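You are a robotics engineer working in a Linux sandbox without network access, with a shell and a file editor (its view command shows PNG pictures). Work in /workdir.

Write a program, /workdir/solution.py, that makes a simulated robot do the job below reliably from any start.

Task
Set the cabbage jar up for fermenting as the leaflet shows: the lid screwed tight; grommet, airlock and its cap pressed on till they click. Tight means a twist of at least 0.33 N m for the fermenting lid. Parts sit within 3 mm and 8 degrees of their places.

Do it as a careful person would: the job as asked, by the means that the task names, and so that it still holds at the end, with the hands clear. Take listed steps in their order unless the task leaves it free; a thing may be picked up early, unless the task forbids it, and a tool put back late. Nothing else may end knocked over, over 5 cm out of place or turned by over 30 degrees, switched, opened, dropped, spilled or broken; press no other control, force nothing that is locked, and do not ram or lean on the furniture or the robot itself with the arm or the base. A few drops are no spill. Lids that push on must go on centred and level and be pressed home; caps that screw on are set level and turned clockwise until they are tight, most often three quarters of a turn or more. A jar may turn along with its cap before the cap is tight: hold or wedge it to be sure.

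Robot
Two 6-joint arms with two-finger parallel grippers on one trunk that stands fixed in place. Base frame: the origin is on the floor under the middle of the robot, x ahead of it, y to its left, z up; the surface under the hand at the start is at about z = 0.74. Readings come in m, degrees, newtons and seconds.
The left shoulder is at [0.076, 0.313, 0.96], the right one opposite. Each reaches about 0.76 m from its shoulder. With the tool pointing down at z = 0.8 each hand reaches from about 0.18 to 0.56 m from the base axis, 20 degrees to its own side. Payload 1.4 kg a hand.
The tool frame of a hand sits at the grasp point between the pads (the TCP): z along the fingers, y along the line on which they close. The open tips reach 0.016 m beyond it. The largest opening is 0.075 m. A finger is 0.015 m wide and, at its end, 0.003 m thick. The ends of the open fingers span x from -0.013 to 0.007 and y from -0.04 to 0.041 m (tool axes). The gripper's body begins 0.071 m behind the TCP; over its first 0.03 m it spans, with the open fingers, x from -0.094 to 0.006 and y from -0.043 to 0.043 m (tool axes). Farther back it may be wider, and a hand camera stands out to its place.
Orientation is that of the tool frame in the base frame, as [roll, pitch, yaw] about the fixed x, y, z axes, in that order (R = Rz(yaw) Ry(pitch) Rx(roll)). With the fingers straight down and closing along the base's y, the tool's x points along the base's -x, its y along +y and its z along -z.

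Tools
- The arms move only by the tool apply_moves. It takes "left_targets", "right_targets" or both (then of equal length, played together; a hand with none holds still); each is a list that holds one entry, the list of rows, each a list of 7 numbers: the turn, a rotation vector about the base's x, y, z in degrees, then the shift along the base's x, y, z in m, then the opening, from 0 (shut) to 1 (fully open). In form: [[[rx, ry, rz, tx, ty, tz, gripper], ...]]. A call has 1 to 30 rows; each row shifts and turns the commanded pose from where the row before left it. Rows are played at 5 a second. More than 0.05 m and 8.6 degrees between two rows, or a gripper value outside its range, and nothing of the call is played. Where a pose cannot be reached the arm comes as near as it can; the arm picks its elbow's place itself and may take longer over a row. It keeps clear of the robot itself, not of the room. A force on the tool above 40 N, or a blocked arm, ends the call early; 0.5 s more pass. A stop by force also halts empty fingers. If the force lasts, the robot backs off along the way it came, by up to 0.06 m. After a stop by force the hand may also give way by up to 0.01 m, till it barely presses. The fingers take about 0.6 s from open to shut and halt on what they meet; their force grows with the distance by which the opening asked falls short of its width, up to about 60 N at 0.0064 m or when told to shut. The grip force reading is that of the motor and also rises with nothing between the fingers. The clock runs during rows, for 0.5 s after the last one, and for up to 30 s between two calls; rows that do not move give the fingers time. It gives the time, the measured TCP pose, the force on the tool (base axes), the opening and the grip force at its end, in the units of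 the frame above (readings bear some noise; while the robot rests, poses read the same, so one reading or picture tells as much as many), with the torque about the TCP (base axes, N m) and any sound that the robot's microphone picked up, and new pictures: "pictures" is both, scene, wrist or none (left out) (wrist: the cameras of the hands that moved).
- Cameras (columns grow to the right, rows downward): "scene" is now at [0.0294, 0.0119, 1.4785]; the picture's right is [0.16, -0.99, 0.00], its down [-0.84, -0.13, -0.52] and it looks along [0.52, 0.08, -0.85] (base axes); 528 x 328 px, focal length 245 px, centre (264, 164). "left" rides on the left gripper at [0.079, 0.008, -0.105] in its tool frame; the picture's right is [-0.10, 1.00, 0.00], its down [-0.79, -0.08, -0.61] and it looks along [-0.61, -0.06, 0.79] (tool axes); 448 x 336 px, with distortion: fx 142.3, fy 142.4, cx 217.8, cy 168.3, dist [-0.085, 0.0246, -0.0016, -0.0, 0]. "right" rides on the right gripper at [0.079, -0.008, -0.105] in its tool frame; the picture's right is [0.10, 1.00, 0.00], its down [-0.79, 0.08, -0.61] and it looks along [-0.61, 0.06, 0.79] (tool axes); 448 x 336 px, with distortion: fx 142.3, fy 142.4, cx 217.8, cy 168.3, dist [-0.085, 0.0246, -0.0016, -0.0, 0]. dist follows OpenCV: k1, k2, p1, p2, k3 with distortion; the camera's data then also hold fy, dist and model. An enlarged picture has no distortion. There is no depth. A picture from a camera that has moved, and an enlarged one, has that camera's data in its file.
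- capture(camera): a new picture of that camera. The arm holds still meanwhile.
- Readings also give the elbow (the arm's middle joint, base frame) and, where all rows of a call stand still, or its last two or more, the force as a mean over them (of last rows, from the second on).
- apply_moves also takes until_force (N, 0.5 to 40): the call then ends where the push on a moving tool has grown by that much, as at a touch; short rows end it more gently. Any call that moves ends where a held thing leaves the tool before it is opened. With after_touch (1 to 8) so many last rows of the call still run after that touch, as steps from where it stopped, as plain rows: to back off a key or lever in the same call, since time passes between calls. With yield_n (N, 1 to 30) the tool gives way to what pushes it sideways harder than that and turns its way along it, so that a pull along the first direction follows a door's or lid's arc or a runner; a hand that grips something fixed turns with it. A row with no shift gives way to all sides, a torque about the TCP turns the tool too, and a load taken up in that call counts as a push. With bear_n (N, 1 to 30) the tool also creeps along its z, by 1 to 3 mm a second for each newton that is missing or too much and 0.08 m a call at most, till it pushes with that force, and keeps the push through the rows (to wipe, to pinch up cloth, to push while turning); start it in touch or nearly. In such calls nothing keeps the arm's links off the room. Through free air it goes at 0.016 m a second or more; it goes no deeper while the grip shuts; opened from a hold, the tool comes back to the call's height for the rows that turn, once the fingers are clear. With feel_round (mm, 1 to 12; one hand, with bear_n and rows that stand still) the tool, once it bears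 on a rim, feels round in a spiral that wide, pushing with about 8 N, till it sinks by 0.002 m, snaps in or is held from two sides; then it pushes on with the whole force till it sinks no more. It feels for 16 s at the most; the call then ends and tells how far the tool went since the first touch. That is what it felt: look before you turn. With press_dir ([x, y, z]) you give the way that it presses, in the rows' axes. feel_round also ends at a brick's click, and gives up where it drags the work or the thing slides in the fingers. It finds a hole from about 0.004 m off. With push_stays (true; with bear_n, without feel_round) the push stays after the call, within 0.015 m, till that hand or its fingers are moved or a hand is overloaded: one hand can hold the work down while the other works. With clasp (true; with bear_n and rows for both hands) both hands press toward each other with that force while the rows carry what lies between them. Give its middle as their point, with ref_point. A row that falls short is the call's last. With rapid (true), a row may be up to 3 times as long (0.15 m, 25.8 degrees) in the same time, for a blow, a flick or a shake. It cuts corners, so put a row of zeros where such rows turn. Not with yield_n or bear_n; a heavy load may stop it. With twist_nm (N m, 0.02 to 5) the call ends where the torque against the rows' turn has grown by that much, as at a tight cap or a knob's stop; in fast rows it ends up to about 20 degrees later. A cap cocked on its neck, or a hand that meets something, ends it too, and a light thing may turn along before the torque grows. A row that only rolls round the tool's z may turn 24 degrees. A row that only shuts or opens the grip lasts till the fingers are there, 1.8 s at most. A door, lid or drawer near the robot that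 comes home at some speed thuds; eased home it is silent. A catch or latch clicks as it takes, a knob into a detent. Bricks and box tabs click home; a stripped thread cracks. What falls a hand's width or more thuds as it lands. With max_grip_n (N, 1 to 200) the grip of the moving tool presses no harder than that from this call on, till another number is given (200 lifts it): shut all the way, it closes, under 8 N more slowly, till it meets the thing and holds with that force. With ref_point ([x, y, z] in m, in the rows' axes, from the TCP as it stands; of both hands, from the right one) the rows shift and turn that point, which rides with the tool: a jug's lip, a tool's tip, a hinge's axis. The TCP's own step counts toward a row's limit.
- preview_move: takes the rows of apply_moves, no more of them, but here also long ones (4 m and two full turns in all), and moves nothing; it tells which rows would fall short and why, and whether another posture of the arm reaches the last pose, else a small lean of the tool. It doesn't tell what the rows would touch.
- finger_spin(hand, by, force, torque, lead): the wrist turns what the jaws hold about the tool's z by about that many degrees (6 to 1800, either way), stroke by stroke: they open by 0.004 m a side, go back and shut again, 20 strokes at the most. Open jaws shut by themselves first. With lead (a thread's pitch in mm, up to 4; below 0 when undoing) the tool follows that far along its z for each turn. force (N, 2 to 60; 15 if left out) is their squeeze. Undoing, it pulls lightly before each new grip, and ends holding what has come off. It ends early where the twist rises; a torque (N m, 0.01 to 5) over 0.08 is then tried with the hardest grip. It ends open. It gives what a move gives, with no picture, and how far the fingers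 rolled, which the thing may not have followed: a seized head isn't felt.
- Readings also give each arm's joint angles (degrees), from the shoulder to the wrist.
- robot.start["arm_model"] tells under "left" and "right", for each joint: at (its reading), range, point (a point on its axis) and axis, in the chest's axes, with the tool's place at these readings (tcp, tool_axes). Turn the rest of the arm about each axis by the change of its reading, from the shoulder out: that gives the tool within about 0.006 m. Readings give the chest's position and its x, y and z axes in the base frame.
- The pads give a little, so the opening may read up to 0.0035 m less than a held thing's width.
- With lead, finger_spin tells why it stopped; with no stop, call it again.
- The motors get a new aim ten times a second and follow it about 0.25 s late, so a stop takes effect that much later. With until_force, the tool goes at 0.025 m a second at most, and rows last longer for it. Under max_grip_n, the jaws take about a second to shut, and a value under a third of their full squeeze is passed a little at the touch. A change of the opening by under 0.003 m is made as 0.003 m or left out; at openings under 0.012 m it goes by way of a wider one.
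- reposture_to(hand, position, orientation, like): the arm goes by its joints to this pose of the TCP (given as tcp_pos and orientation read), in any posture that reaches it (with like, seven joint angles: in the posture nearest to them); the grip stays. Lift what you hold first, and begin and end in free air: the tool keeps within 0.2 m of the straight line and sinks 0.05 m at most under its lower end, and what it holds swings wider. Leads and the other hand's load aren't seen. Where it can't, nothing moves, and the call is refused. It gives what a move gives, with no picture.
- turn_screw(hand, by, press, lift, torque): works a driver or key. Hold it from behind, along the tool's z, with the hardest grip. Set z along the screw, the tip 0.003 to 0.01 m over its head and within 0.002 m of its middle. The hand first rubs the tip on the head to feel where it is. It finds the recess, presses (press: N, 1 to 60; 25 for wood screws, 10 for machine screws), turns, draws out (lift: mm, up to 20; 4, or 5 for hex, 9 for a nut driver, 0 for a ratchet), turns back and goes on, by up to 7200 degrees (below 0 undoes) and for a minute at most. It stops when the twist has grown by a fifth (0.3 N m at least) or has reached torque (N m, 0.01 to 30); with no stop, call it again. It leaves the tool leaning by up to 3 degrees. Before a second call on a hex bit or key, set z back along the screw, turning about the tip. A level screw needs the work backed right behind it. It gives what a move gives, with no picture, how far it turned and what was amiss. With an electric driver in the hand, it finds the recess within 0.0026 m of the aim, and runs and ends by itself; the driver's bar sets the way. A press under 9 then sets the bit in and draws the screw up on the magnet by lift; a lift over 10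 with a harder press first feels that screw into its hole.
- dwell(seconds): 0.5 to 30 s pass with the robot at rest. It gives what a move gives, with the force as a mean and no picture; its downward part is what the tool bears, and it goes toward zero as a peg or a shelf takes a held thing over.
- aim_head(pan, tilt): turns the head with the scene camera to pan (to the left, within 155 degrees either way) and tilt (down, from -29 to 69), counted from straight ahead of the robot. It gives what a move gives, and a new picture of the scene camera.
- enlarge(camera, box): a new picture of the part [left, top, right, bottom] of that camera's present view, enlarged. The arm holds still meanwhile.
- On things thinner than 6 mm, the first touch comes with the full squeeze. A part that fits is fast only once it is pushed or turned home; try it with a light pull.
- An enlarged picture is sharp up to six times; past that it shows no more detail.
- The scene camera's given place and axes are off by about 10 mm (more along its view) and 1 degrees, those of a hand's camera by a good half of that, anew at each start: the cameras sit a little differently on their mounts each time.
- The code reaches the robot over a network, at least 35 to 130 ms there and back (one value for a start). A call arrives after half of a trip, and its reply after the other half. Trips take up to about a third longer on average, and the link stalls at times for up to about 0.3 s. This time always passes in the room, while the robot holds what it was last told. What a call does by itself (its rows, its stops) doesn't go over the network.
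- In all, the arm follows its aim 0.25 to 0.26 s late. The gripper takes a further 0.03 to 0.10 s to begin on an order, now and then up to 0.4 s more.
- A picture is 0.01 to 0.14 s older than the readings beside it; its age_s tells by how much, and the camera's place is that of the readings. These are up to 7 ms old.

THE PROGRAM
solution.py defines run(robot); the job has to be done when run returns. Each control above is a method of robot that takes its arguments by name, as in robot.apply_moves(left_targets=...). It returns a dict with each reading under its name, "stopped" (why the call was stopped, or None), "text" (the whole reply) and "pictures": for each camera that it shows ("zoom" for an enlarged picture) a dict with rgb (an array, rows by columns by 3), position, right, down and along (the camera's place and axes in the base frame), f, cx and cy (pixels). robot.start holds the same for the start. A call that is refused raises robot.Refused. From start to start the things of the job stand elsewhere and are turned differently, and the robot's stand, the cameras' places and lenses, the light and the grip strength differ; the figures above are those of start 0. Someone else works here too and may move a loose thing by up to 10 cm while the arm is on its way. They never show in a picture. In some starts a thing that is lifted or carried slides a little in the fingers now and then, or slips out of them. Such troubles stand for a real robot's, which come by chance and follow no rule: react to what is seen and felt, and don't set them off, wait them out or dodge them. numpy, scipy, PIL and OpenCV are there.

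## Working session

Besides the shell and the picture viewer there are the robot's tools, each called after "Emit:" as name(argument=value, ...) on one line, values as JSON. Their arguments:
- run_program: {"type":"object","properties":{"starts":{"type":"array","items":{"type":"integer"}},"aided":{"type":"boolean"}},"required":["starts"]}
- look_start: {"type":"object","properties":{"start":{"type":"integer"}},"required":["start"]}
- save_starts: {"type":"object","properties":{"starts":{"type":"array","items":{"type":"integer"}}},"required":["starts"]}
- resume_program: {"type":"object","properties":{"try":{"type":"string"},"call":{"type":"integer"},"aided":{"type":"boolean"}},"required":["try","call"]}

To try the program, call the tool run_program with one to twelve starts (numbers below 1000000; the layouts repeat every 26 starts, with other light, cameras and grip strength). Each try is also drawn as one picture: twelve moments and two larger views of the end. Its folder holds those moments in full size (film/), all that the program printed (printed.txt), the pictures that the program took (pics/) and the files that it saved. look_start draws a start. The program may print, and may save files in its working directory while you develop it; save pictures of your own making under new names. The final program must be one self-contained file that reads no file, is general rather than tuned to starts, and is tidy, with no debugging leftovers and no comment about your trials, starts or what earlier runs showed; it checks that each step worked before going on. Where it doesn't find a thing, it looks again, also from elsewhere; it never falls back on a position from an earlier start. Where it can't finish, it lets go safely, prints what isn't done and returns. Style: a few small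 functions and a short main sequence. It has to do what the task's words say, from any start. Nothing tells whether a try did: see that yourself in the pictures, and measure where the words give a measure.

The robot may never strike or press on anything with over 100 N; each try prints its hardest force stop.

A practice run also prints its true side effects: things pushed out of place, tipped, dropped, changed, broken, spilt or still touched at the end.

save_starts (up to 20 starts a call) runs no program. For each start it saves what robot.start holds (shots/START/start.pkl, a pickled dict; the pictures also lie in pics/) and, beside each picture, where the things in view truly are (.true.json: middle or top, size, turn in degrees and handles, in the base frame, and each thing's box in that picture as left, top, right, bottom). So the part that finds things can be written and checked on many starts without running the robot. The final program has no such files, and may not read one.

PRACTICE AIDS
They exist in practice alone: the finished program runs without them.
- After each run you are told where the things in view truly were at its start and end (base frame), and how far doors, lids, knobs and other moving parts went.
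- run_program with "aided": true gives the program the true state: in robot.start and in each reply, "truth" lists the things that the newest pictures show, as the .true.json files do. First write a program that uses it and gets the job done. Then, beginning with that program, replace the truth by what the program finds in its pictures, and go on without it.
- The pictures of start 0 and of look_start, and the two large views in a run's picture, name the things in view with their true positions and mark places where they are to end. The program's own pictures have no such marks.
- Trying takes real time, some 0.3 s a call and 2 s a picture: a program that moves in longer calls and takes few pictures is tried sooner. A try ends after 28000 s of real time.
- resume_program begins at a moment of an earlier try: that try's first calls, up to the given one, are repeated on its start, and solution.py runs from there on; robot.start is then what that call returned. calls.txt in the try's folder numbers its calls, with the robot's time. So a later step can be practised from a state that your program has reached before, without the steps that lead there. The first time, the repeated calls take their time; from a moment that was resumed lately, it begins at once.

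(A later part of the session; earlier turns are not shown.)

```bash
cd /workdir && cat geo.py parts.py vis.py
```

```text
"""Sets the cabbage jar up for fermenting, in the order of the leaflet."""
import re
from contextlib import suppress
from dataclasses import dataclass, replace
from functools import lru_cache

import cv2
import numpy as np
from numpy.linalg import LinAlgError, inv, norm, solve
from scipy.spatial.transform import Rotation

MM = 0.001
DEG = np.pi / 180
UP = np.array([0.0, 0.0, 1.0])
TABLE = 0.74
BOARD = TABLE + 8 * MM
RANDOM = np.random.default_rng(0)


class Setback(Exception):
    """A step did not work out and may be tried afresh."""


class Lost(Setback):
    """A thing cannot be found."""


# ---------------------------------------------------------------- geometry

def unit(v):
    return v / (norm(v, axis=-1, keepdims=True) + 1e-12)


def pose(shift=(0, 0, 0), turn=(0, 0, 0)):
    """4 x 4 poses from shifts and rotation vectors."""
    shift, turn = np.broadcast_arrays(np.array(shift, float), np.array(turn, float))
    T = np.zeros(shift.shape[:-1] + (4, 4))
    T[..., :3, :3] = Rotation.from_rotvec(np.array(turn).reshape(-1, 3)).as_matrix().reshape(T[..., :3, :3].shape)
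    T[..., :3, 3], T[..., 3, 3] = shift, 1
    return T


def twist(A, B):
    """Shift and turn, in base axes, that take pose A to pose B."""
    R = B[..., :3, :3] @ A[..., :3, :3].swapaxes(-1, -2)
    turn = Rotation.from_matrix(R.reshape(-1, 3, 3)).as_rotvec().reshape(R.shape[:-1])
    return np.concatenate([B[..., :3, 3] - A[..., :3, 3], turn], -1)


def nudged(T, change):
    result = pose(turn=change[3:]) @ T
    result[:3, 3] = T[:3, 3] + change[:3]
    return result


def lever(offset):
    """Carries a twist from one point of a body to another."""
    A = np.eye(6)
    A[:3, 3:] = np.cross(offset, np.eye(3))
    return A


def moved(T, points):
    return points @ T[..., :3, :3].swapaxes(-1, -2) + T[..., None, :3, 3]


def raised(T, height):
    return pose(UP * height) @ T


def leaning(tilt, heading):
    """Turn that leans the z axis by tilt toward heading."""
    return pose(turn=np.multiply.outer(heading, UP)) @ pose(turn=np.multiply.outer(tilt, [0, 1, 0]))


def spun_like(T, other):
    """Pose T, spun about its z axis so as to differ least from another."""
    R = T[:3, :3].T @ other[:3, :3]
    return T @ pose(turn=UP * np.arctan2(R[1, 0] - R[0, 1], R[0, 0] + R[1, 1]))


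def tilt_of(T):
    return np.arccos(np.clip(T[..., 2, 2], -1, 1))


def spread(across, height, tilt):
    return np.diag([across, across, height, tilt, tilt, tilt]) ** 2


class Shape:
    """A body of revolution, from its outline as (radius, height) in mm, anticlockwise."""
    GRID, BORDER = 0.25 * MM, 120

    def __init__(self, *outline):
        self.outline = np.array(outline) * MM
        self.radius, self.height = self.outline.max(0)
        self.middle = UP * (self.height + self.outline[:, 1].min()) / 2
        along = unit(np.roll(self.outline, -1, 0) - self.outline)
        self.normals = np.c_[along[:, 1], -along[:, 0]]
        solid = np.zeros((int(self.height / self.GRID) + 2 * self.BORDER, int(self.radius / self.GRID) + self.BORDER), np.uint8)
        cv2.fillPoly(solid, [np.round(self.outline / self.GRID + [0, self.BORDER]).astype(np.int32)], 1)
        self.field = (cv2.distanceTransform(1 - solid, cv2.DIST_L2, 5) - cv2.distanceTransform(solid, cv2.DIST_L2, 5)) * self.GRID
        angle = np.linspace(0, 2 * np.pi, 25)
        r, z = self.outline[:, :1], self.outline[:, 1:]
        self.mesh = np.stack([r * np.cos(angle), r * np.sin(angle), z + 0 * angle], -1)
        self.points = self.mesh[:, :-1:2].reshape(-1, 3)

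    def distance(self, points):
        cell = np.stack([points[..., 2] / self.GRID + self.BORDER, np.hypot(points[..., 0], points[..., 1]) / self.GRID], -1)
        inside = np.clip(cell, 0, np.array(self.field.shape) - 1)
        i = (inside + 0.5).astype(int)
        return self.field[i[..., 0], i[..., 1]] + norm(cell - inside, axis=-1) * self.GRID

    def resting(self, turn, middle, floor):
        """Pose with the given turn, over the given middle, on a level floor."""
        T = pose(middle - moved(turn, self.middle[None])[0]) @ turn
        return raised(T, floor - moved(T, self.points)[:, 2].min())

    def flipped(self, T):
        return T @ pose(2 * self.middle, (np.pi, 0, 0))

    def edges(self, eye, step):
        """Points, tangents and weights of the outlines and creases seen from eye."""
        reach, bearing = np.hypot(*eye[:2]), np.arctan2(eye[1], eye[0])
        rows = []
        for i, (r, z) in enumerate(self.outline):
            if r == 0:
                continue
            before, after = self.normals[i - 1], self.normals[i]
            angle = np.linspace(0, 2 * np.pi, int(max(12, 2 * np.pi * r / step)), endpoint=False)
            a, b = (n[0] * (reach * np.cos(angle - bearing) - r) + n[1] * (eye[2] - z) > 0 for n in (before, after))
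            convex = before[0] * after[1] > before[1] * after[0]
            weight = np.where(a & b, 0.4 * (before @ after < 0.8), (a ^ b) & convex)
            rows.append(np.stack(np.broadcast_arrays(r, z, angle, 0, 1, 0, weight), 1)[weight > 0])
            dr, dz = self.outline[(i + 1) % len(self.outline)] - (r, z)
            graze = (r - after[1] * (eye[2] - z) / after[0]) / reach if after[0] > 0.05 else 1
            if abs(graze) < 1:
                t = np.arange(0.5, max(1, np.hypot(dr, dz) / step)) / max(1, np.hypot(dr, dz) / step)
                rows += [np.stack(np.broadcast_arrays(r + t * dr, z + t * dz, bearing + side * np.arccos(graze), dr, 0, dz, 1), 1)
                         for side in (-1, 1)]
        r, z, angle, dr, around, dz, weight = np.vstack(rows).T
        cos, sin = np.cos(angle), np.sin(angle)
        points = np.c_[r * cos, r * sin, z]
        tangents = unit(np.c_[dr * cos - around * sin, dr * sin + around * cos, dz])
        seen = ~self.hides(points, eye)
        return points[seen], tangents[seen], weight[seen]

    def hides(self, points, eye):
        """Which points this shape hides from eye."""
        run = 0.8 * MM + 2 * np.hypot(self.radius, self.height / 2) * np.linspace(0, 1, 60)[:, None] ** 1.5
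        return self.distance(points[:, None] + run * unit(eye - points)[:, None]).min(1) < -0.4 * MM

from geo import *

# ---------------------------------------------------------------- the things of the job

@dataclass
class Grip:
    """A way to pinch a thing; lengths in mm."""
    height: float             # of the pinch, on the thing's axis
    width: float              # of the thing there
    beyond: float             # how far the fingertips reach past the pinch
    squeeze: float            # in N
    slack: float = 14         # how much wider than the thing the fingers open
    aside: float = 0          # distance of the pinch from the axis
    shut: float = 0           # opening to which the fingers close, on a soft thing

    @property
    def gap(self):
        return min(75, self.width + self.slack) * MM


@dataclass(eq=False)
class Thing:
    """A part: its look, how it is gripped, where it belongs (lengths in mm) and what is known of its pose."""
    name: str
    shape: Shape
    colour: tuple             # palest and deepest (red, blue) against the table's, tolerance, least and most brightness
    grip: Grip
    core: Shape = None        # what shows the colour, if not the whole shape
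    contrast: float = 0.018   # least slope of brightness or colour that counts as one of its edges
    parallax: float = 0       # how far beyond its seat a hand's camera sees it when it is right over it
    lies: bool = False        # whether it can rest on its side
    tilt: float = 0           # lean of the hand, in degrees, that suits the fitting best
    fussy: float = 1          # how much that lean matters
    weight: float = 0         # in N
    base: "Thing" = None      # what it goes onto
    seat: float = 0           # height of its foot over that of its base when it is home
    entry: float = 0          # that height where the two first meet
    release: float = 0        # that height where the fingers let go
    proud: float = 0          # how far it rests over its seat till it is fastened
    leeway: float = 6         # how far from the axis it may seem to be and yet count as seated
    pose: np.ndarray = None
    home: bool = False

    @property
    def rest(self):
        return self.seat + self.proud


JAR = Thing(
    "jar", Shape((0, 0), (47.5, 0), (47.5, 13), (46, 14), (46, 98), (43.7, 104.7), (39.6, 111.3), (36, 116), (31.2, 120.5), (31.2, 122.7),
                 (33.3, 123.8), (33.3, 126), (31.2, 127), (31.2, 142), (29, 142), (29, 119), (44.3, 103), (44.3, 100), (0, 100)),
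    colour=((0.1, 0.32), (0.42, 0.52), 0.17, -1.6, 0.4), core=Shape((0, 78), (44, 78), (44, 100), (0, 100)),
    grip=Grip(131, 65, 8, 60), tilt=10, weight=9, leeway=30)
DISC = Thing(
    "press disc", Shape((0, 0), (27.5, 0), (27.5, 2.9), (4.9, 2.9), (4.9, 36.5), (3.5, 39.2), (0, 39.2)),
    colour=((-0.42, 0.08), (-0.95, -0.18), 0.17, -1.5, 0.6), contrast=0.014, parallax=1.1,
    grip=Grip(33, 9.7, 6, 25), tilt=15,
    base=JAR, seat=100, entry=142, release=100, leeway=2.2)
WEIGHT = Thing(
    "weight", Shape((5.4, 0), (24.5, 0), (25.3, 1), (25.3, 14), (23.6, 16.2), (12.8, 16.2), (12.8, 31.3), (11.4, 33), (5.4, 33)),
    colour=((-0.135, 0.11), (-0.1, 0.04), 0.055, -1, 0.7), contrast=0.014,
    grip=Grip(28, 25.6, 5, 35, slack=10), tilt=15, weight=0.8,
    base=JAR, seat=103, entry=139, release=103, leeway=1.3)
RING = Thing(
    "sealing ring", Shape((25.8, 0), (27.7, 0), (28.2, 4.9), (32.45, 4.9), (32.45, 7.3), (25.8, 7.3)),
    colour=((0.43, 0.06), (0.7, -0.13), 0.14, -1.3, 0.6), contrast=0.03, parallax=1.1,
    grip=Grip(6, 6.6, 4.5, 10, aside=29.1), tilt=10,
    base=JAR, seat=137.2, entry=142, release=137.2, leeway=2.7)
LID = Thing(
    "lid", Shape((34, 0), (37.35, 0), (37.35, 18), (20, 18.5), (20, 35.3), (9.3, 35.3), (9.3, 15), (34, 15)),
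    colour=((-0.25, 0.28), (-0.2, 0.22), 0.1, -1.3, 0), contrast=0.013, parallax=2.2,
    grip=Grip(28, 40, 5, 28), tilt=5, weight=0.5,
    base=JAR, seat=128.3, entry=144.4, release=135, proud=6.7, leeway=20)
GROMMET = Thing(
    "grommet", Shape((4.5, 0), (7.3, 0), (8.8, 2.6), (8.8, 9.8), (12.2, 9.8), (13.7, 11.4), (13.7, 20.2), (12.3, 21.9), (6, 21.9),
                     (4.5, 20.3)),
    colour=((-0.2, 0.26), (-0.1, 0.15), 0.15, -3, -0.6), parallax=1.1, lies=True,
    grip=Grip(17, 26.4, 5, 60, shut=22.5), fussy=0.5,
    base=LID, seat=25.7, entry=35.3, release=27.5, proud=1.5)
BODY = Thing(
    "airlock body", Shape((0, 0), (3.3, 0), (4.4, 1.6), (4.4, 18.1), (8, 18.1), (8, 20.9), (18.1, 27.3), (18.1, 84), (16.5, 84),
                          (16.5, 31), (0, 31)),
    colour=((-0.34, 0.33), (-0.6, 0.55), 0.09, -0.6, 2), core=Shape((0, 24), (18, 27), (18, 84), (0, 84)), parallax=1.8, lies=True,
    grip=Grip(55, 36, 9, 20), tilt=55, fussy=0.5,
    base=GROMMET, seat=3.8, entry=22, release=5.5, proud=1.7, leeway=20)
FLOAT = Thing(
    "airlock float", Shape((10.4, 0), (12.15, 0), (12.15, 36), (0, 36), (0, 33.5), (10.4, 33.5)),
    colour=((-0.06, -0.45), (0.03, -1.6), 0.25, -1.5, 0.8), contrast=0.06, parallax=1.1, lies=True,
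    grip=Grip(31, 24, 4, 10), tilt=10, fussy=2,
    base=BODY, seat=43, entry=84, release=60, leeway=1.6)
CAP = Thing(
    "airlock cap", Shape((18.5, 0), (20.4, 0), (20.4, 15.8), (0, 15.8), (0, 13), (18.5, 13)),
    colour=((0.35, 0.19), (1.15, 0.08), 0.15, -1.6, 0.5), contrast=0.03,
    grip=Grip(9.5, 41, 5, 15), fussy=0.5,
    base=BODY, seat=72, entry=84, release=76, proud=3)
BY_STEM = Grip(6, 8.8, 8, 40)
THINGS = [JAR, DISC, WEIGHT, RING, LID, GROMMET, BODY, FLOAT, CAP]
LOOSE_FITS = DISC, WEIGHT, FLOAT
MARKS = {DISC: [JAR], WEIGHT: [JAR], RING: [JAR], LID: [JAR, RING],  # what each thing is lined up by
         GROMMET: [LID], BODY: [LID, GROMMET], FLOAT: [LID, BODY], CAP: [LID, BODY]}
from geo import *
from parts import *

# ---------------------------------------------------------------- pictures

def camera_pose(picture):
    axes = np.array([picture["right"], picture["down"], picture["along"]]).T
    return pose(picture["position"], Rotation.from_matrix(axes).as_rotvec())


def chroma(rgb):
    """Red and blue against green, and brightness, all as logarithms."""
    level = np.log(cv2.GaussianBlur(rgb.astype(np.float32), (0, 0), 1) + 8)
    return np.dstack([level[..., 0] - level[..., 1], level[..., 2] - level[..., 1], level.mean(2)])


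def sample(image, pixels):
    pixels = pixels.astype(np.float32)
    return cv2.remap(image, pixels[..., 0], pixels[..., 1], cv2.INTER_LINEAR, borderMode=cv2.BORDER_REPLICATE)


class View:
    """A picture, with its camera's pose and the table's colour as that camera sees it."""

    def __init__(self, picture, camera, wood):
        self.rgb, self.camera, self.f = picture["rgb"], camera, picture["f"]
        self.centre = np.array([picture["cx"], picture["cy"]]) - 0.5
        self.size = np.array(self.rgb.shape[1::-1])
        self.hidden = np.zeros(self.rgb.shape[:2], np.float32)
        fine, coarse = (cv2.GaussianBlur(self.rgb.astype(np.float32) + 25, (0, 0), blur) for blur in (0.8, 6))
        self.slopes = [slope / coarse for slope in np.gradient(fine, axis=(1, 0))]
        self.colours = chroma(self.rgb) - np.float32([*wood, 0])
        table = norm(self.colours[..., :2], axis=2) < 0.08
        self.colours[..., 2] -= np.median(self.colours[table, 2] if table.mean() > 0.05 else self.colours[..., 2])

    def pixels(self, points):
        local = (points - self.camera[:3, 3]) @ self.camera[:3, :3]
        return self.centre + self.f * local[..., :2] / np.maximum(local[..., 2:], 0.01)

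    def ray(self, pixel):
        return unit(self.camera[:3, :3] @ np.r_[(pixel - self.centre) / self.f, 1])

    def point(self, pixel, height):
        ray = self.ray(pixel)
        return self.camera[:3, 3] + ray * (height - self.camera[2, 3]) / ray[2]

    def scale(self, point):
        return self.f / ((point - self.camera[:3, 3]) @ self.camera[:3, 2])

    def shows(self, pixels, margin=4):
        return ((pixels > margin) & (pixels < self.size - margin)).all(-1)

    @lru_cache(32)
    def likeness(self, colour):
        pale, deep, tolerance, least, most = colour
        tint, light, span = self.colours[..., :2] - np.float32(pale), self.colours[..., 2], np.float32(deep) - np.float32(pale)
        off = (norm(tint - (tint @ span / (span @ span)).clip(0, 1)[..., None] * span, axis=2) / tolerance) ** 2
        return 1 / (1 + (off + ((light - light.clip(least, most)) / 0.15) ** 2) ** 3)

    def silhouette(self, shape, T):
        mask = np.zeros(self.hidden.shape, np.uint8)
        a = np.round(self.pixels(moved(T, shape.mesh))).astype(np.int32)
        b = np.roll(a, -1, 0)
        for patch in np.stack([a[:, :-1], a[:, 1:], b[:, 1:], b[:, :-1]], 2).reshape(-1, 4, 2):
            cv2.fillConvexPoly(mask, patch, 1)
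        return mask

    def hull(self, points):
        outline = cv2.convexHull(self.pixels(points.reshape(-1, 3)).astype(np.int32))
        return cv2.fillConvexPoly(np.zeros(self.hidden.shape, np.uint8), outline, 1)

    def spill(self, thing, T):
        """How much of a thing's colour shows just outside its outline at a pose."""
        inner, outer = (cv2.dilate(self.hull(moved(T, thing.shape.mesh)), np.ones((size, size))) for size in (7, 21))
        return self.likeness(thing.colour)[outer > inner].sum() / (1 + (outer > inner).sum())

    def hide(self, mask):
        self.hidden = np.maximum(self.hidden, cv2.dilate(mask, np.ones((9, 9))))


class OutOfSight(Exception):
    pass


class Edges:
    """The edges of a shape at a pose, and those that a view shows across them within reach pixels."""

    def __init__(self, view, thing, T, reach):
        shape, eye = thing.shape, moved(inv(T), view.camera[None, :3, 3])[0]
        points, tangents, weight = shape.edges(eye, 4 * norm(eye - shape.middle) / view.f)
        if len(points) < 12:
            raise OutOfSight
        points = moved(T, points)
        pixels = view.pixels(points)
        along = unit(view.pixels(points + 1e-4 * tangents @ T[:3, :3].T) - pixels)
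        keep = view.shows(pixels) & (sample(view.hidden, pixels[None])[0] == 0)
        for other in (LID, GROMMET, BODY, CAP):
            if other.home and other is not thing:
                keep &= ~other.shape.hides(moved(inv(other.pose), points), (inv(other.pose) @ view.camera)[:3, 3])
        if keep.sum() < 12:
            raise OutOfSight
        self.points, self.pixels, along, self.weight = points[keep], pixels[keep], along[keep], weight[keep]
        across = along[:, ::-1] * [1, -1]
        local = (self.points - view.camera[:3, 3]) @ view.camera[:3, :3]
        shift = np.c_[across, -(across * local[:, :2]).sum(1) / local[:, 2]] * view.f / local[:, 2:] @ view.camera[:3, :3].T
        self.motion = np.c_[shift, np.cross(self.points - T[:3, 3], shift)]
        self.steps = np.arange(-reach, reach + 0.1, 0.5)
        line = self.pixels[:, None] + self.steps[:, None] * across[:, None]
        dx, dy = (sum(sample(slope, line + k * along[:, None]) for k in (-1.5, 0, 1.5)) / 3 for slope in view.slopes)
        crossing, running = (((dx * d[:, None, :1] + dy * d[:, None, 1:]) ** 2).sum(2) for d in (across, along))
        before, after = np.roll(crossing, 1, 1), np.roll(crossing, -1, 1)
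        power = np.maximum(crossing - 2 * running, 0) * (crossing > np.maximum(before, after))
        power[:, [0, -1]] = 0
        own = 1 if thing is JAR else np.maximum(*(sample(view.likeness(thing.colour), line + k * across[:, None]) for k in (-3, 3)))
        self.strength = power / (power + thing.contrast ** 2) * (0.35 + 0.65 * own) * (sample(view.hidden, line) == 0)
        self.offset = self.steps + 0.25 * np.clip((before - after) / np.minimum(before - 2 * crossing + after, -1e-9), -1, 1)

    def support(self, changes, blur):
        """How well the picture bears the edges out after each of these small changes of pose."""
        near = np.exp(-0.5 * ((self.steps[:, None] - self.steps) / blur) ** 2)
        table = np.sqrt(np.minimum(self.strength ** 2 @ near ** 2, 1))
        at = np.clip(2 * (changes @ self.motion.T - self.steps[0]) + 0.5, 0, len(self.steps) - 1).astype(int)
        return table[np.arange(len(table)), at]

    def pull(self, change, blur):
        """Information matrix and gradient with which the picture's edges pull on the pose."""
        miss = self.offset - (self.motion @ change)[:, None]
        share = self.strength * np.exp(-0.5 * (miss / blur) ** 2)
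        share *= (self.weight / (share.sum(1) + 0.1) / (4 * blur ** 2))[:, None]
        return self.motion.T @ (self.motion * share.sum(1)[:, None]), self.motion.T @ (share * miss).sum(1)


@dataclass
class Fit:
    pose: np.ndarray
    quality: float = 0        # share of the outline that the picture bears out
    evidence: float = 0       # for telling one pose from another
    rest: np.ndarray = None   # further change of pose that the picture alone asks for
    noise: np.ndarray = None  # covariance of the pose that the picture alone gives

    def miss(self, T):
        return twist(T, spun_like(self.pose, T)) + self.rest


def fit(view, thing, expected, doubt):
    """Fits a thing's edges to a view, near the expected pose; doubt is that pose's covariance."""
    T, firmness = expected, inv(doubt)
    middle = moved(T, thing.shape.middle[None])[0]
    A = lever(middle - T[:3, 3])[:3]
    far = np.clip(2.5 * np.trace(A @ doubt @ A.T) ** 0.5 * view.scale(middle), 24, 80) // 1
    for reach, blur, scatter in ((far, far / 9, 1), (24, 3.5, 15 / far), (16, 2.5, 8 / far), (8, 1.5, 2 / far), (4, 1, 0)):
        try:
            edges = Edges(view, thing, T, reach)
        except OutOfSight:
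            return Fit(expected)
        sofar = twist(expected, T)
        changes = RANDOM.multivariate_normal(np.zeros(6), doubt, 1500, method="cholesky")
        changes *= scatter * np.linspace(0, 1.5, len(changes))[:, None] ** 0.5
        cost = ((changes + sofar) @ firmness * (changes + sofar)).sum(1)
        change = changes[np.argmax(edges.support(changes, blur) @ edges.weight - 1.5 * cost)]
        for _ in range(5):
            information, gradient = edges.pull(change, blur)
            change = change + solve(information + firmness, gradient - firmness @ (sofar + change))
        T = nudged(T, change)
    support = edges.support(change[None], 1.3)[0]
    noise = inv(information + inv(spread(0.1, 0.1, 3)))
    centre = edges.points.mean(0)
    sight = centre - view.camera[:3, 3]
    floor = spread(0.3 * MM, 0.3 * MM, 0.7 * DEG) * (max(1, norm(sight) / 0.25) * (3 if thing is JAR else 1)) ** 2
    floor[:3, :3] += np.outer(sight, sight) * 0.005 ** 2
    A = lever(T[:3, 3] - centre)
    return Fit(T, np.average(support, weights=edges.weight ** 3), (support - 0.4) @ edges.weight * (1 - 0.9 * view.spill(thing, T)),
               noise @ edges.pull(change, 1)[1], noise + A @ floor @ A.T)


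def rest_turns(thing):
    """The ways in which a thing may come to rest on the table."""
    tilts = {0: 1, 16: 6, **({62: 12, 78: 16, 90: 24, 102: 16} if thing.lies else {})}
    return np.concatenate([leaning(tilt * DEG, np.arange(n) * 2 * np.pi / n) for tilt, n in tilts.items()])


def search(view, thing, allowed, level=None):
    """Looks where allowed(point) holds for a thing, upright at a level or anyhow on the table; gives a list of the best fit, if any."""
    shape = thing.core or thing.shape
    floor, turns = (level, pose()[None]) if level else ((TABLE + BOARD) / 2, rest_turns(thing))
    likeness = view.likeness(thing.colour) * (1 - view.hidden)
    width = np.clip(view.scale(view.point(view.size / 2, floor + shape.middle[2])) * shape.radius, 3, 100)
    blobs = cv2.GaussianBlur(likeness, (0, 0), 0.6 * width) - 0.7 * cv2.GaussianBlur(likeness, (0, 0), 1.5 * width)
    peaks = np.argwhere((blobs == cv2.dilate(blobs, np.ones((int(width), int(width))))) & (blobs > 0.04))[:, ::-1]
    peaks = [p for p in sorted(peaks, key=lambda p: -blobs[p[1], p[0]]) if allowed(view.point(p, floor + shape.middle[2]))]
    guesses = [guess for peak in peaks[:3] for guess in overlaps(view, thing, turns, floor, peak, int(width))]
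    guesses.sort(key=lambda guess: -guess[0] - 0.1 * (tilt_of(guess[1]) < DEG))
    starts = [T for overlap, T in guesses[:16] if overlap > max(0.3, guesses[0][0] - 0.2)]
    fits = []
    for _ in range(2):
        for T in starts:
            A, ray = lever(-T[:3, :3] @ thing.shape.middle), np.r_[unit(T[:3, 3] - view.camera[:3, 3]), 0, 0, 0]
            doubt = spread(2 * MM + shape.radius / 12, 3 * MM, 7 * DEG) + np.outer(ray, ray) * (9 * MM) ** 2
            fits.append(fit(view, thing, T, A @ doubt @ A.T))
        fits.sort(key=lambda found: -found.evidence)
        starts = [found.pose for found in fits[:4]] + [shape.flipped(found.pose) for found in fits[:2] if tilt_of(found.pose) > 70 * DEG]
    return fits[:1]


def overlaps(view, thing, turns, floor, peak, reach):
    """For each way of resting near a pixel, the best overlap of silhouette and colour, and its pose."""
    core, likeness = thing.core or thing.shape, view.likeness(thing.colour) * (1 - view.hidden)
    padded, seen = (np.pad(image, reach) for image in (likeness, 1 - view.hidden))
    for turn in turns:
        height = moved(thing.shape.resting(turn, np.zeros(3), floor), core.middle[None])[0, 2]
        mask = view.silhouette(core, thing.shape.resting(turn, view.point(peak, height), floor))
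        if not mask.any():
            continue
        rim = cv2.dilate(mask, np.ones((reach // 3 * 2 + 1,) * 2))
        x, y, w, h = cv2.boundingRect(rim)
        inside, around, area = (cv2.matchTemplate(image[y:y + h + 2 * reach, x:x + w + 2 * reach],
                                                  part[y:y + h, x:x + w].astype(np.float32), cv2.TM_CCORR)
                                for image, part in ((padded, mask), (padded, rim - mask), (seen, mask)))
        _, overlap, _, shift = cv2.minMaxLoc(inside / (np.maximum(area, 0.7 * mask.sum()) + 1.5 * around))
        yield overlap, thing.shape.resting(turn, view.point(peak + shift - reach, height), floor)
```

```bash
cd /workdir && cat arm.py bench.py
```

```text
from geo import *
from vis import *

# ---------------------------------------------------------------- the arms

TIP = 16 * MM
FULL_GAP = 75 * MM
DOWN = pose(turn=(0, np.pi, 0))
FINGER = np.array([(0, -5, 5, 2.5), (4, -9, 6, 3), (8, -13, 6.5, 3.3), (14, -19, 7, 4.5), (20, -25, 7, 6.5), (27, -31, 7, 9.5),
                   (35, -39, 7, 13), (43, -47, 7, 17), (52, -65, 7, 21), (60, -90, 7, 24), (75, -94, 7, 25)]) * MM


def block(xs, ys, zs):
    return np.stack(np.meshgrid(xs, ys, zs), -1).reshape(-1, 3)


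HOUSING = MM * np.vstack([block(np.linspace(-94, 6, 5), (-45, 0, 45), (-60, -100)),
                          block((-78, -44, -10), (-34, 0, 34), (-140, -185, -240)),
                          *(block(x, (-32, 0, 32), z) for x, z in ((59, -120), (79, -105), (99, -90), (114, -110), (74, -140)))])


def finger_points(gap, side):
    """Points on a finger, in the tool frame; a row of FINGER is height over the tip, back, front and thickness."""
    return np.vstack([block(np.linspace(back, front, 2 + int((front - back) / 0.012)), side * (gap / 2 + np.r_[0, thick]), TIP - height)
                      for height, back, front, thick in FINGER])


def hand_points(gap):
    return np.vstack([finger_points(gap, -1), finger_points(gap, 1), HOUSING])


class Arm:
    """One arm. Poses are true ones: error holds what is known of its joint offsets, sag and tool mounting."""
    JOINTS = [0, 1, 3, 4, 5, 6]
    PLAY = np.array([0.35, 1.35, 1.1, 1.2, 1.15, 0.85]) * DEG
    STIFFNESS = np.array([80, 90, 90, 20, 10, 10])
    DOUBT = np.r_[np.array([1, 1.5, 1.5, 3, 2.5, 3, 0, 2, 2, 2, 0, 0]) * DEG, [1.5 * MM] * 3, [0.7 * DEG] * 3]

    def __init__(self, robot, side, heard):
        start, self.robot, self.side, self.heard = robot.start, robot, side, heard
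        model = start["arm_model"][side]
        chest = pose(start["chest position"], Rotation.from_matrix(np.transpose(start["chest axes"])).as_rotvec())
        self.zero, self.limits = (np.radians(model[key])[self.JOINTS] for key in ("at", "range"))
        self.axes = unit(np.array(model["axis"])[self.JOINTS] @ chest[:3, :3].T)
        self.pivots = moved(chest, np.array(model["point"])[self.JOINTS])
        self.screws = np.zeros((6, 4, 4))
        self.screws[:, :3, :3] = np.cross(np.eye(3), self.axes[:, None])
        self.screws[:, :3, 3] = np.cross(self.pivots, self.axes)
        self.end = chest @ pose(model["tcp"], Rotation.from_matrix(np.transpose(model["tool_axes"])).as_rotvec())
        self.error, self.play, self.opening = np.zeros(18), np.outer((-1, 1), self.PLAY), FULL_GAP
        self.held = self.in_hand = self.grip_gap = None
        self.wood, self.lens = (0, 0), start["pictures"][side]
        self.read(start)
        self.mount, self.last_look = inv(self.reading) @ camera_pose(self.lens), self.q
        self.reset()

    @property
    def sense(self):
        """1 for the left arm and -1 for the right, which is its mirror image."""
        return np.sign(self.pivots[0, 1])

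    def chain(self, q):
        """Tool poses and Jacobians for joint angles, by the maker's model."""
        T, axes, pivots = np.broadcast_to(np.eye(4), q.shape[:-1] + (4, 4)), [], []
        for i, screw in enumerate(self.screws):
            axes.append(T[..., :3, :3] @ self.axes[i])
            pivots.append(T[..., :3, :3] @ self.pivots[i] + T[..., :3, 3])
            angle = (q[..., i] - self.zero[i])[..., None, None]
            T = T @ (np.eye(4) + np.sin(angle) * screw + (1 - np.cos(angle)) * (screw @ screw))
        T, axes, pivots = T @ self.end, np.stack(axes, -1), np.stack(pivots, -1)
        return T, np.concatenate([np.cross(axes, T[..., :3, 3:] - pivots, axis=-2), axes], -2)

    def slack(self, q):
        return self.error[:6] + self.error[6:12] * self.chain(q)[1][..., 2, :]

    def tool(self, q=None):
        q = self.q if q is None else q
        return self.chain(q + self.slack(q))[0] @ pose(self.error[12:15], self.error[15:])

    def camera(self):
        return self.tool() @ self.mount

    def held_pose(self):
        return self.tool() @ self.in_hand

    def sensitivity(self, point):
        """How a point that rides with the tool shifts and turns with each entry of error."""
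        T, J = self.tool(), self.chain(self.q + self.slack(self.q))[1]
        return lever(point - T[:3, 3]) @ np.c_[J, J * J[2], np.kron(np.eye(2), T[:3, :3])]

    def joints(self, T, near=None):
        """Joint readings for true tool poses, and their margin to the limits (negative: out of reach)."""
        T = T @ inv(pose(self.error[12:15], self.error[15:]))
        q = np.array(np.broadcast_to(np.array([0, 40, 95, 30, 90, 0]) * DEG if near is None else near, T.shape[:-2] + (6,)))
        if near is None:
            away = T[..., :3, 3] - self.pivots[0]
            q[..., 0] = -self.sense * np.arctan2(away[..., 1], away[..., 0])
            q[..., 5] = self.sense * twist(self.chain(q)[0], T)[..., 5]
        weights = np.array([1, 1, 1, 0.2, 0.2, 0.2])
        for _ in range(18):
            now, J = self.chain(q)
            miss, J = twist(now, T) * weights, J * weights[:, None]
            step = solve(J.swapaxes(-1, -2) @ J + 3e-5 * np.eye(6), J.swapaxes(-1, -2) @ miss[..., None])[..., 0]
            q += step / np.maximum(1, abs(step).max(-1, keepdims=True) / 0.4)
            q[..., 2] = np.maximum(q[..., 2], 10 * DEG)
        q[..., 5] = (q[..., 5] + np.pi) % (2 * np.pi) - np.pi
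        q -= self.slack(q - self.slack(q))
        margin = np.minimum(q - self.limits[:, 0] - [0, 0, 22 * DEG, 0, 0, 0], self.limits[:, 1] - q).min(-1) - 4 * DEG
        return q, np.where(norm(miss, axis=-1) < 0.3 * MM, margin, -1)

    def read(self, reply):
        """Takes the readings over; the finely read tool pose sharpens the joint angles."""
        self.reply, self.gap = reply, reply[self.side + "_width"]
        self.heard += re.findall("snap|click|pop", reply["text"].partition("heard:")[2])
        turn = Rotation.from_euler("xyz", reply[self.side + "_orientation"], degrees=True)
        self.reading = pose(reply[self.side + "_tcp_pos"], turn.as_rotvec())
        q = np.radians(reply[self.side + "_joint angles"])[self.JOINTS]
        T, J = self.chain(q)
        weights = np.array([10, 10, 10, 1, 1, 1])
        self.q = q + np.linalg.lstsq(np.vstack([J * weights[:, None], np.eye(6)]), np.r_[twist(T, self.reading) * weights, np.zeros(6)])[0]

    def send(self, commands, step=0.035, rest=0, **options):
        """Plays joint commands as rows; gives the reason if they are stopped."""
        way = [self.command]
        for command in commands:
            change = twist(*self.chain(np.array([way[-1], command]))[0])
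            count = 1 + int(max(norm(change[:3]) / step, norm(change[3:]) / (7 * DEG), abs(command - way[-1]).max() / (7 * DEG)))
            way += list(np.linspace(way[-1], command, count + 1)[1:])
        poses = self.chain(np.array(way + way[-1:] * rest))[0]
        changes = twist(poses[:-1], poses[1:])
        rows = np.c_[changes[:, 3:] / DEG, changes[:, :3], np.full(len(changes), min(1, self.opening / FULL_GAP))].tolist()
        self.command = way[-1]
        for first in range(0, len(rows), 30):
            self.read(self.robot.apply_moves(**{self.side + "_targets": [rows[first:first + 30]]}, pictures="none", **options))
            if stop := self.reply["stopped"]:
                self.reset()
                return stop

    def reset(self):
        """Commands the arm to where it stands, which ends any push."""
        self.command = self.q.copy()
        position, orientation, angles = (self.reply[self.side + key] for key in ("_tcp_pos", "_orientation", "_joint angles"))
        with suppress(self.robot.Refused):
            self.read(self.robot.reposture_to(hand=self.side, position=position, orientation=orientation, like=angles))

    def give(self, q, force):
        """How far the joints yield when the tool exerts a force."""
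        return force @ self.chain(q)[1][:3] / self.STIFFNESS

    def follow(self, path, push=0, **options):
        """Moves through joint angles, leading each joint by its play; push is a force to bear down with."""
        start, last, way, commands = self.q, self.q.copy(), np.zeros(6), []
        force, (low, high) = UP * ((self.held.weight if self.held else 0) - push), self.play
        for q in path:
            going = abs(q - last) > (0.06 + 0.03 * push) * DEG
            way[going], last[going] = np.sign(q - last)[going], q[going]
            commands.append(q + np.choose(way.astype(int) + 1, [low, (low + high) / 2, high]) + self.give(q, force))
        if stop := self.send([*np.linspace(self.command, commands[0], 4)[1:], *commands[1:]], **options):
            raise Setback(stop)
        lag = self.command - self.q - self.give(self.q, force)
        if abs(lag).max() > (12 if push > 2 else 5) * DEG:
            self.reset()
            raise Setback("the arm does not get where it is sent")
        if not push:
            self.learn_play(way * (abs(self.q - start) > 0.25 * DEG), lag)

    def learn_play(self, way, lag):
        """Learns how far each joint lags behind its command, going down and going up."""
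        for side, sign in enumerate((-1, 1)):
            miss = lag - self.play[side]
            miss *= (way == sign) | (miss * sign > 0)
            self.play[side] += 0.7 * miss
            self.play[1 - side] += 0.2 * miss
        middle, half = self.play.mean(0).clip(-2 * DEG, 2 * DEG), np.clip((self.play[1] - self.play[0]) / 2, 0.3 * self.PLAY, 2 * self.PLAY)
        self.play = np.array([middle - half, middle + half])

    def line(self, T, step=0.01, **options):
        """Moves the tool straight to a pose."""
        start = self.tool()
        change = twist(start, T)
        count = 1 + int(max(norm(change[:3]) / step, norm(change[3:]) / (5 * DEG)))
        path, margin = self.joints(np.array([nudged(start, change * (i + 1) / count) for i in range(count)]), self.q)
        if margin.min() < -3 * DEG:
            raise Setback("a pose is out of reach")
        self.follow(path, **options)

    def rise(self, height):
        """Lifts the tool by height, or as far as the arm reaches."""
        path, margin = self.joints(np.array([raised(self.tool(), h) for h in np.linspace(0, height, 6)]), self.q)
        self.follow(path[:max(1, np.cumprod(margin > -3 * DEG).sum())])

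    def hinged(self, q, drop):
        """The joint angles once the shoulder alone has lowered the tool."""
        return q - np.eye(6)[1] * drop / self.chain(q)[1][2, 1]

    def lower(self, drop):
        """Lowers the tool a short way by the shoulder alone, which keeps its line better than several joints do."""
        self.follow(np.linspace(self.q, self.hinged(self.q, max(drop, 0)), 5)[1:], push=0.5, rest=1)

    def settle(self, T, tolerance, point=np.zeros(3)):
        """Corrects, by as few joints as will do, till a point of the tool is where pose T has it."""
        carry, weights = lever(T[:3, :3] @ point), np.array([1, 1, 0.45, 0.04, 0.04, 0.01])
        for patience in np.linspace(1, 2.4, 15):
            miss, free = carry @ twist(self.tool(), T), np.ones(6, bool)
            if norm((weights * miss)[:3]) < tolerance * patience and norm(miss[3:5]) < 1.2 * DEG * patience:
                break
            for _ in range(3):
                J = weights[:, None] * (carry @ self.chain(self.q)[1]) * free
                step = solve(J.T @ J + np.diag([0.1, 0.05, 0.05, 0.01, 0.01, 0.01]) ** 2, J.T @ (weights * miss))
                free &= abs(step) > 0.08 * DEG
            if not free.any():
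                break
            self.follow([self.q + step * free])

    def drag(self, shift):
        """Shifts the tool, which bears on something, by a few mm, pulling harder till it has followed."""
        start, step = self.tool()[:3, 3], solve(self.chain(self.q)[1], np.r_[unit(shift) * 1.3 * MM, 0, 0, 0])
        for _ in range(14):
            if (self.tool()[:3, 3] - start) @ unit(shift) > norm(shift) - 0.3 * MM or self.send([self.command + step]):
                break

    def bear(self, force, rows=5, **options):
        """Bears down with a force for a while."""
        if not self.send([], rest=rows, bear_n=force, press_dir=[0, 0, -1], **options):
            self.reset()

    def fingers(self, gap, squeeze=200):
        self.opening = gap
        self.send([], rest=6, max_grip_n=squeeze)


class Head:
    """The scene camera; error holds what is known of its true place."""
    DOUBT = np.r_[[12 * MM] * 3, [1.2 * DEG] * 3]
    side = "scene"

    def __init__(self):
        self.error, self.wood, self.lens = np.zeros(6), (0, 0), None

    def camera(self):
        return nudged(camera_pose(self.lens), self.error)

    def sensitivity(self, point):
        return lever(point - self.camera()[:3, 3])

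from geo import *
from parts import *
from vis import *
from arm import *

# ---------------------------------------------------------------- what is known of the work place

WHITE = ((-0.21, 0.26), (-0.23, 0.28), 0.17, 0.1, 2)
BOARD_SIZES = np.array([(0.21, 0.15), (0.21, 0.17)])
LEAFLET_SIZE, LEAFLET_LEAN = (0.04, 0.43), 34 * DEG
HOLDERS = [((-61, 36), Shape((0, 0), (15, 0), (15, 10), (0, 10))), ((20, 36), Shape((0, 0), (5, 0), (5, 12), (0, 12))),
           ((58, -36), Shape((0, 0), (11, 0), (11, 19), (0, 19)))]
WIDE = spread(0.1, 0.1, 30 * DEG)
FAINT_FIT, CLEAR_FIT, PLAIN_FIT = 0.33, 0.5, 0.85
WORK_SPOT = np.array([0.26, -0.01, TABLE])


def box_distance(points, middle, half):
    out = abs(points - middle) - half
    return norm(np.maximum(out, 0), axis=-1) + np.minimum(out.max(-1), 0)


class Bench:
    """Both arms, the head and all things, tied together by one Kalman filter."""

    def __init__(self, robot):
        self.heard, self.mishaps = [], []  # of the present step: its sounds, and the tool poses at which it went wrong
        self.robot, self.arms, self.head = robot, [Arm(robot, side, self.heard) for side in ("left", "right")], Head()
        self.eyes = [*self.arms, self.head]
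        doubts = [eye.DOUBT for eye in self.eyes] + [np.array([0.02, 0.02, 0, 0, 0, 0])] * len(THINGS)
        ends = np.cumsum([len(doubt) for doubt in doubts])
        self.slot = {owner: slice(end - len(doubt), end) for owner, doubt, end in zip(self.eyes + THINGS, doubts, ends)}
        self.ignorance = np.diag(np.concatenate(doubts) ** 2)
        self.doubt = self.ignorance.copy()
        self.map_fittings()

    @property
    def clicked(self):
        """Whether a part has been heard to snap home, and not to pop out again."""
        return self.heard[-1:] not in ([], ["pop"])

    def believe(self, thing, T, doubt):
        slot = self.slot[thing]
        self.doubt[slot], self.doubt[:, slot] = 0, 0
        self.doubt[slot, slot], thing.pose = doubt, T
        restack()

    def stand_jar(self, under, doubt):
        """Takes the jar to stand under a pose."""
        self.believe(JAR, pose(np.r_[under[:2, 3], TABLE]), spread(doubt, 0.3 * MM, 0.1 * DEG))

    def loosen(self, thing, doubt):
        self.doubt[self.slot[thing], self.slot[thing]] += doubt

    def relation(self, eye, thing):
        """How a thing's pose, as an eye sees it, changes with the filter's state; what is home moves with the jar."""
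        H, owner = np.zeros((6, len(self.doubt))), JAR if thing.home else thing
        H[:, self.slot[owner]], H[:, self.slot[eye]] = lever(thing.pose[:3, 3] - owner.pose[:3, 3]), -eye.sensitivity(thing.pose[:3, 3])
        return H

    def update(self, H, miss, noise):
        gain = solve(H @ self.doubt @ H.T + noise, H @ self.doubt).T
        keep = np.eye(len(gain)) - gain @ H
        self.doubt = keep @ self.doubt @ keep.T + gain @ noise @ gain.T
        for eye in self.eyes:
            eye.error = eye.error + gain[self.slot[eye]] @ miss
        for thing in THINGS:
            if thing.pose is not None:
                thing.pose = nudged(thing.pose, gain[self.slot[thing]] @ miss)
        restack()

    def surprises(self, eye, thing, found):
        """Whether a fit shows that a thing has been moved; a far miss also casts doubt on all else."""
        H, miss = self.relation(eye, thing), found.miss(thing.pose)
        doubt = H @ self.doubt @ H.T + found.noise
        if 15 * MM < norm(miss[:2]) and miss[:2] @ solve(doubt[:2, :2], miss[:2]) > 8:
            self.doubt += self.ignorance / 6
            return True
        return miss @ solve(doubt, miss) > 40

    def absorb(self, eye, view, thing, found):
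        """Takes a fit in."""
        if thing.pose is None or self.surprises(eye, thing, found):
            if thing is JAR or thing.home:
                self.stand_jar(found.pose, 0.1)
            else:
                self.believe(thing, found.pose, WIDE)
        self.update(self.relation(eye, thing), found.miss(thing.pose), found.noise)
        if not (thing.home or thing in (JAR, RING)):
            points = moved(thing.pose, thing.shape.points)
            gap = (points[:, 2] - self.floor(points)).min()
            if abs(gap) < 10 * MM:
                self.update(np.eye(len(self.doubt))[self.slot[thing]][2:3], np.array([-gap]), np.eye(1) * (2 * MM) ** 2)
        view.camera = eye.camera()

    def look(self, eye, point, size):
        """An enlarged view, size high, of a point."""
        lens, (x, y, z) = eye.lens, moved(inv(eye.camera()), point[None])[0]
        frame = np.array(lens["rgb"].shape[1::-1])
        half = frame * np.clip(size * lens["f"] / z / frame[1], 1 / 6, 1) / 2
        middle = np.clip([lens["cx"] + lens["f"] * x / z, lens["cy"] + lens["f"] * y / z], half, frame - half)
        box = np.round(np.r_[middle - half, middle + half]).astype(int).tolist()
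        view = View(self.robot.enlarge(camera=eye.side, box=box)["pictures"]["zoom"], eye.camera(), eye.wood)
        if eye is self.head:
            for arm in self.arms:
                view.hide(view.hull(moved(arm.tool(), hand_points(arm.gap))[:, None] + block((-0.02, 0.02), (-0.02, 0.02), 0)))
        else:
            for side in (-1, 1):
                view.hide(view.hull(moved(eye.tool(), finger_points(eye.gap, side))))
            joints = np.arange(6) + self.slot[eye].start
            self.doubt[joints, joints] += (0.12 * DEG) ** 2 * min(1, abs(eye.q - eye.last_look).max())
            eye.last_look = eye.q
        return view

    def refit(self, eye, view, thing):
        H = self.relation(eye, thing)
        return fit(view, thing, thing.pose, H @ self.doubt @ H.T + spread(1 * MM, 1 * MM, 1 * DEG))

    def track(self, eye, view, thing):
        """Follows a thing that is about where it is thought to be; tells whether the view bears it out."""
        found = self.refit(eye, view, thing)
        if found.quality > clear_fit(thing):
            self.absorb(eye, view, thing, found)
            return True

    def find(self, eye, views, thing):
        """Looks for a thing where it is thought to be and, unless it is plainly there, all over some views."""
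        for view in views:
            view.camera = eye.camera()
        fits = [] if thing.pose is None else [(self.refit(eye, view, thing), view, 1.1) for view in views]
        if not any(found.quality > PLAIN_FIT and view.shows(view.pixels(middle_of(thing)), 30) for found, view, _ in fits):
            fits += [(found, view, 1) for view in views for found in search(view, thing, self.on_table, level_of(thing))]
        fits = [(found, view, favour) for found, view, favour in fits if found.quality > clear_fit(thing)]
        if fits:
            found, view, _ = max(fits, key=lambda entry: entry[0].evidence * entry[2])
            self.absorb(eye, view, thing, found)
            return True

    def on_table(self, point):
        before_leaflet = point[0] < self.leaflet[0] + 0.02 or abs(point[1] - self.leaflet[1]) > LEAFLET_SIZE[1] / 2 + 0.02
        return before_leaflet and 0.17 < point[0] < 0.75 and -0.36 < point[1] < 0.52

    def map_fittings(self):
        """Aims the head and finds the table's colour, the two boards and the foot of the leaflet."""
        head = self.head
        head.lens = self.robot.aim_head(pan=5, tilt=58)["pictures"]["scene"]
        grid = np.stack(np.meshgrid(np.arange(0.2, 0.8, 0.002), np.arange(-0.35, 0.55, 0.002), [BOARD], indexing="ij"), -1)[:, :, 0]
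        pixels = View(head.lens, head.camera(), (0, 0)).pixels(grid)
        head.wood = np.median(sample(chroma(head.lens["rgb"]), pixels[:75, 100:-100]), (0, 1))[:2]
        white = sample(View(head.lens, head.camera(), head.wood).likeness(WHITE), pixels)

        def sheet(size, zone):
            cells = np.round(np.array(size)[::-1] / 0.002).astype(int) | 1
            inside, around = (cv2.boxFilter(white, -1, tuple(cells + extra), normalize=False) for extra in (0, 10))
            return grid[zone][(2 * inside - around)[zone].argmax()][:2]

        x, y = grid[..., 0], grid[..., 1]
        self.boards = [sheet(size, (x < 0.56) & (abs(y - side) < 0.15)) for size, side in zip(BOARD_SIZES, (-0.1, 0.25))]
        back = self.boards[0][0] + BOARD_SIZES[0, 0] / 2
        self.leaflet = sheet(LEAFLET_SIZE, (x > back + 0.02) & (x < back + 0.08)) - (LEAFLET_SIZE[0] / 2, 0)

    def floor(self, points):
        on_board = [(abs(points[:, :2] - middle) < size / 2 - 4 * MM).all(1) for middle, size in zip(self.boards, BOARD_SIZES)]
        return np.where(np.any(on_board, 0), BOARD, TABLE)

    def distances(self, points, supposed):
        """Distance of points from each obstacle in turn; supposed gives things another pose, or none."""
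        yield np.min([points[..., 2] - TABLE] + [box_distance(points, np.r_[middle, TABLE], np.r_[size / 2, BOARD - TABLE])
                                                 for middle, size in zip(self.boards, BOARD_SIZES)], 0)
        leaflet = pose(np.r_[self.leaflet, TABLE], (0, LEAFLET_LEAN, 0))
        yield box_distance(moved(inv(leaflet), points), (0.05, 0, 0.15), (0.05, LEAFLET_SIZE[1] / 2, 0.15))
        for offset, shape in HOLDERS:
            yield shape.distance(points - np.r_[self.boards[0] + np.array(offset) * MM, BOARD])
        for thing in THINGS:
            if (T := supposed.get(thing, thing.pose)) is not None:
                yield thing.shape.distance(moved(inv(T), points))

    def crowding(self, T, points, comfort, supposed):
        """Cost of having points, carried by poses T, near obstacles; 1 at a touch and steep beyond."""
        leeway = 0.04 * np.maximum(norm(points - UP * TIP, axis=1) - 0.02, 0)
        gaps = np.array([(distance - leeway).min(-1) for distance in self.distances(moved(T, points), supposed)])
        return (np.maximum(1 - gaps / comfort, 0) ** 2 + np.maximum(-gaps, 0) / (0.3 * MM)).sum(0)


def seat_pose(thing, height):
    """Pose of a thing with its foot so many mm over that of its base."""
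    return pose(WORK_SPOT + UP * height * MM) if thing is JAR else thing.base.pose @ pose(UP * height * MM)


def middle_of(thing):
    return moved(thing.pose, thing.shape.middle[None])[0]


def on_jar(thing):
    return thing.pose is not None and thing.pose[2, 3] > TABLE + 0.08


def level_of(thing):
    """The height of a thing's foot, if it is the jar or sits on it."""
    return TABLE if thing is JAR else thing.pose[2, 3] if on_jar(thing) else None


def restack():
    for thing in THINGS[1:]:
        if thing.home:
            thing.pose = seat_pose(thing, thing.seat)


def clear_fit(thing):
    """The quality at which a fit counts; what is behind glass shows faintly."""
    return FAINT_FIT if on_jar(thing) and thing in LOOSE_FITS else CLEAR_FIT
```

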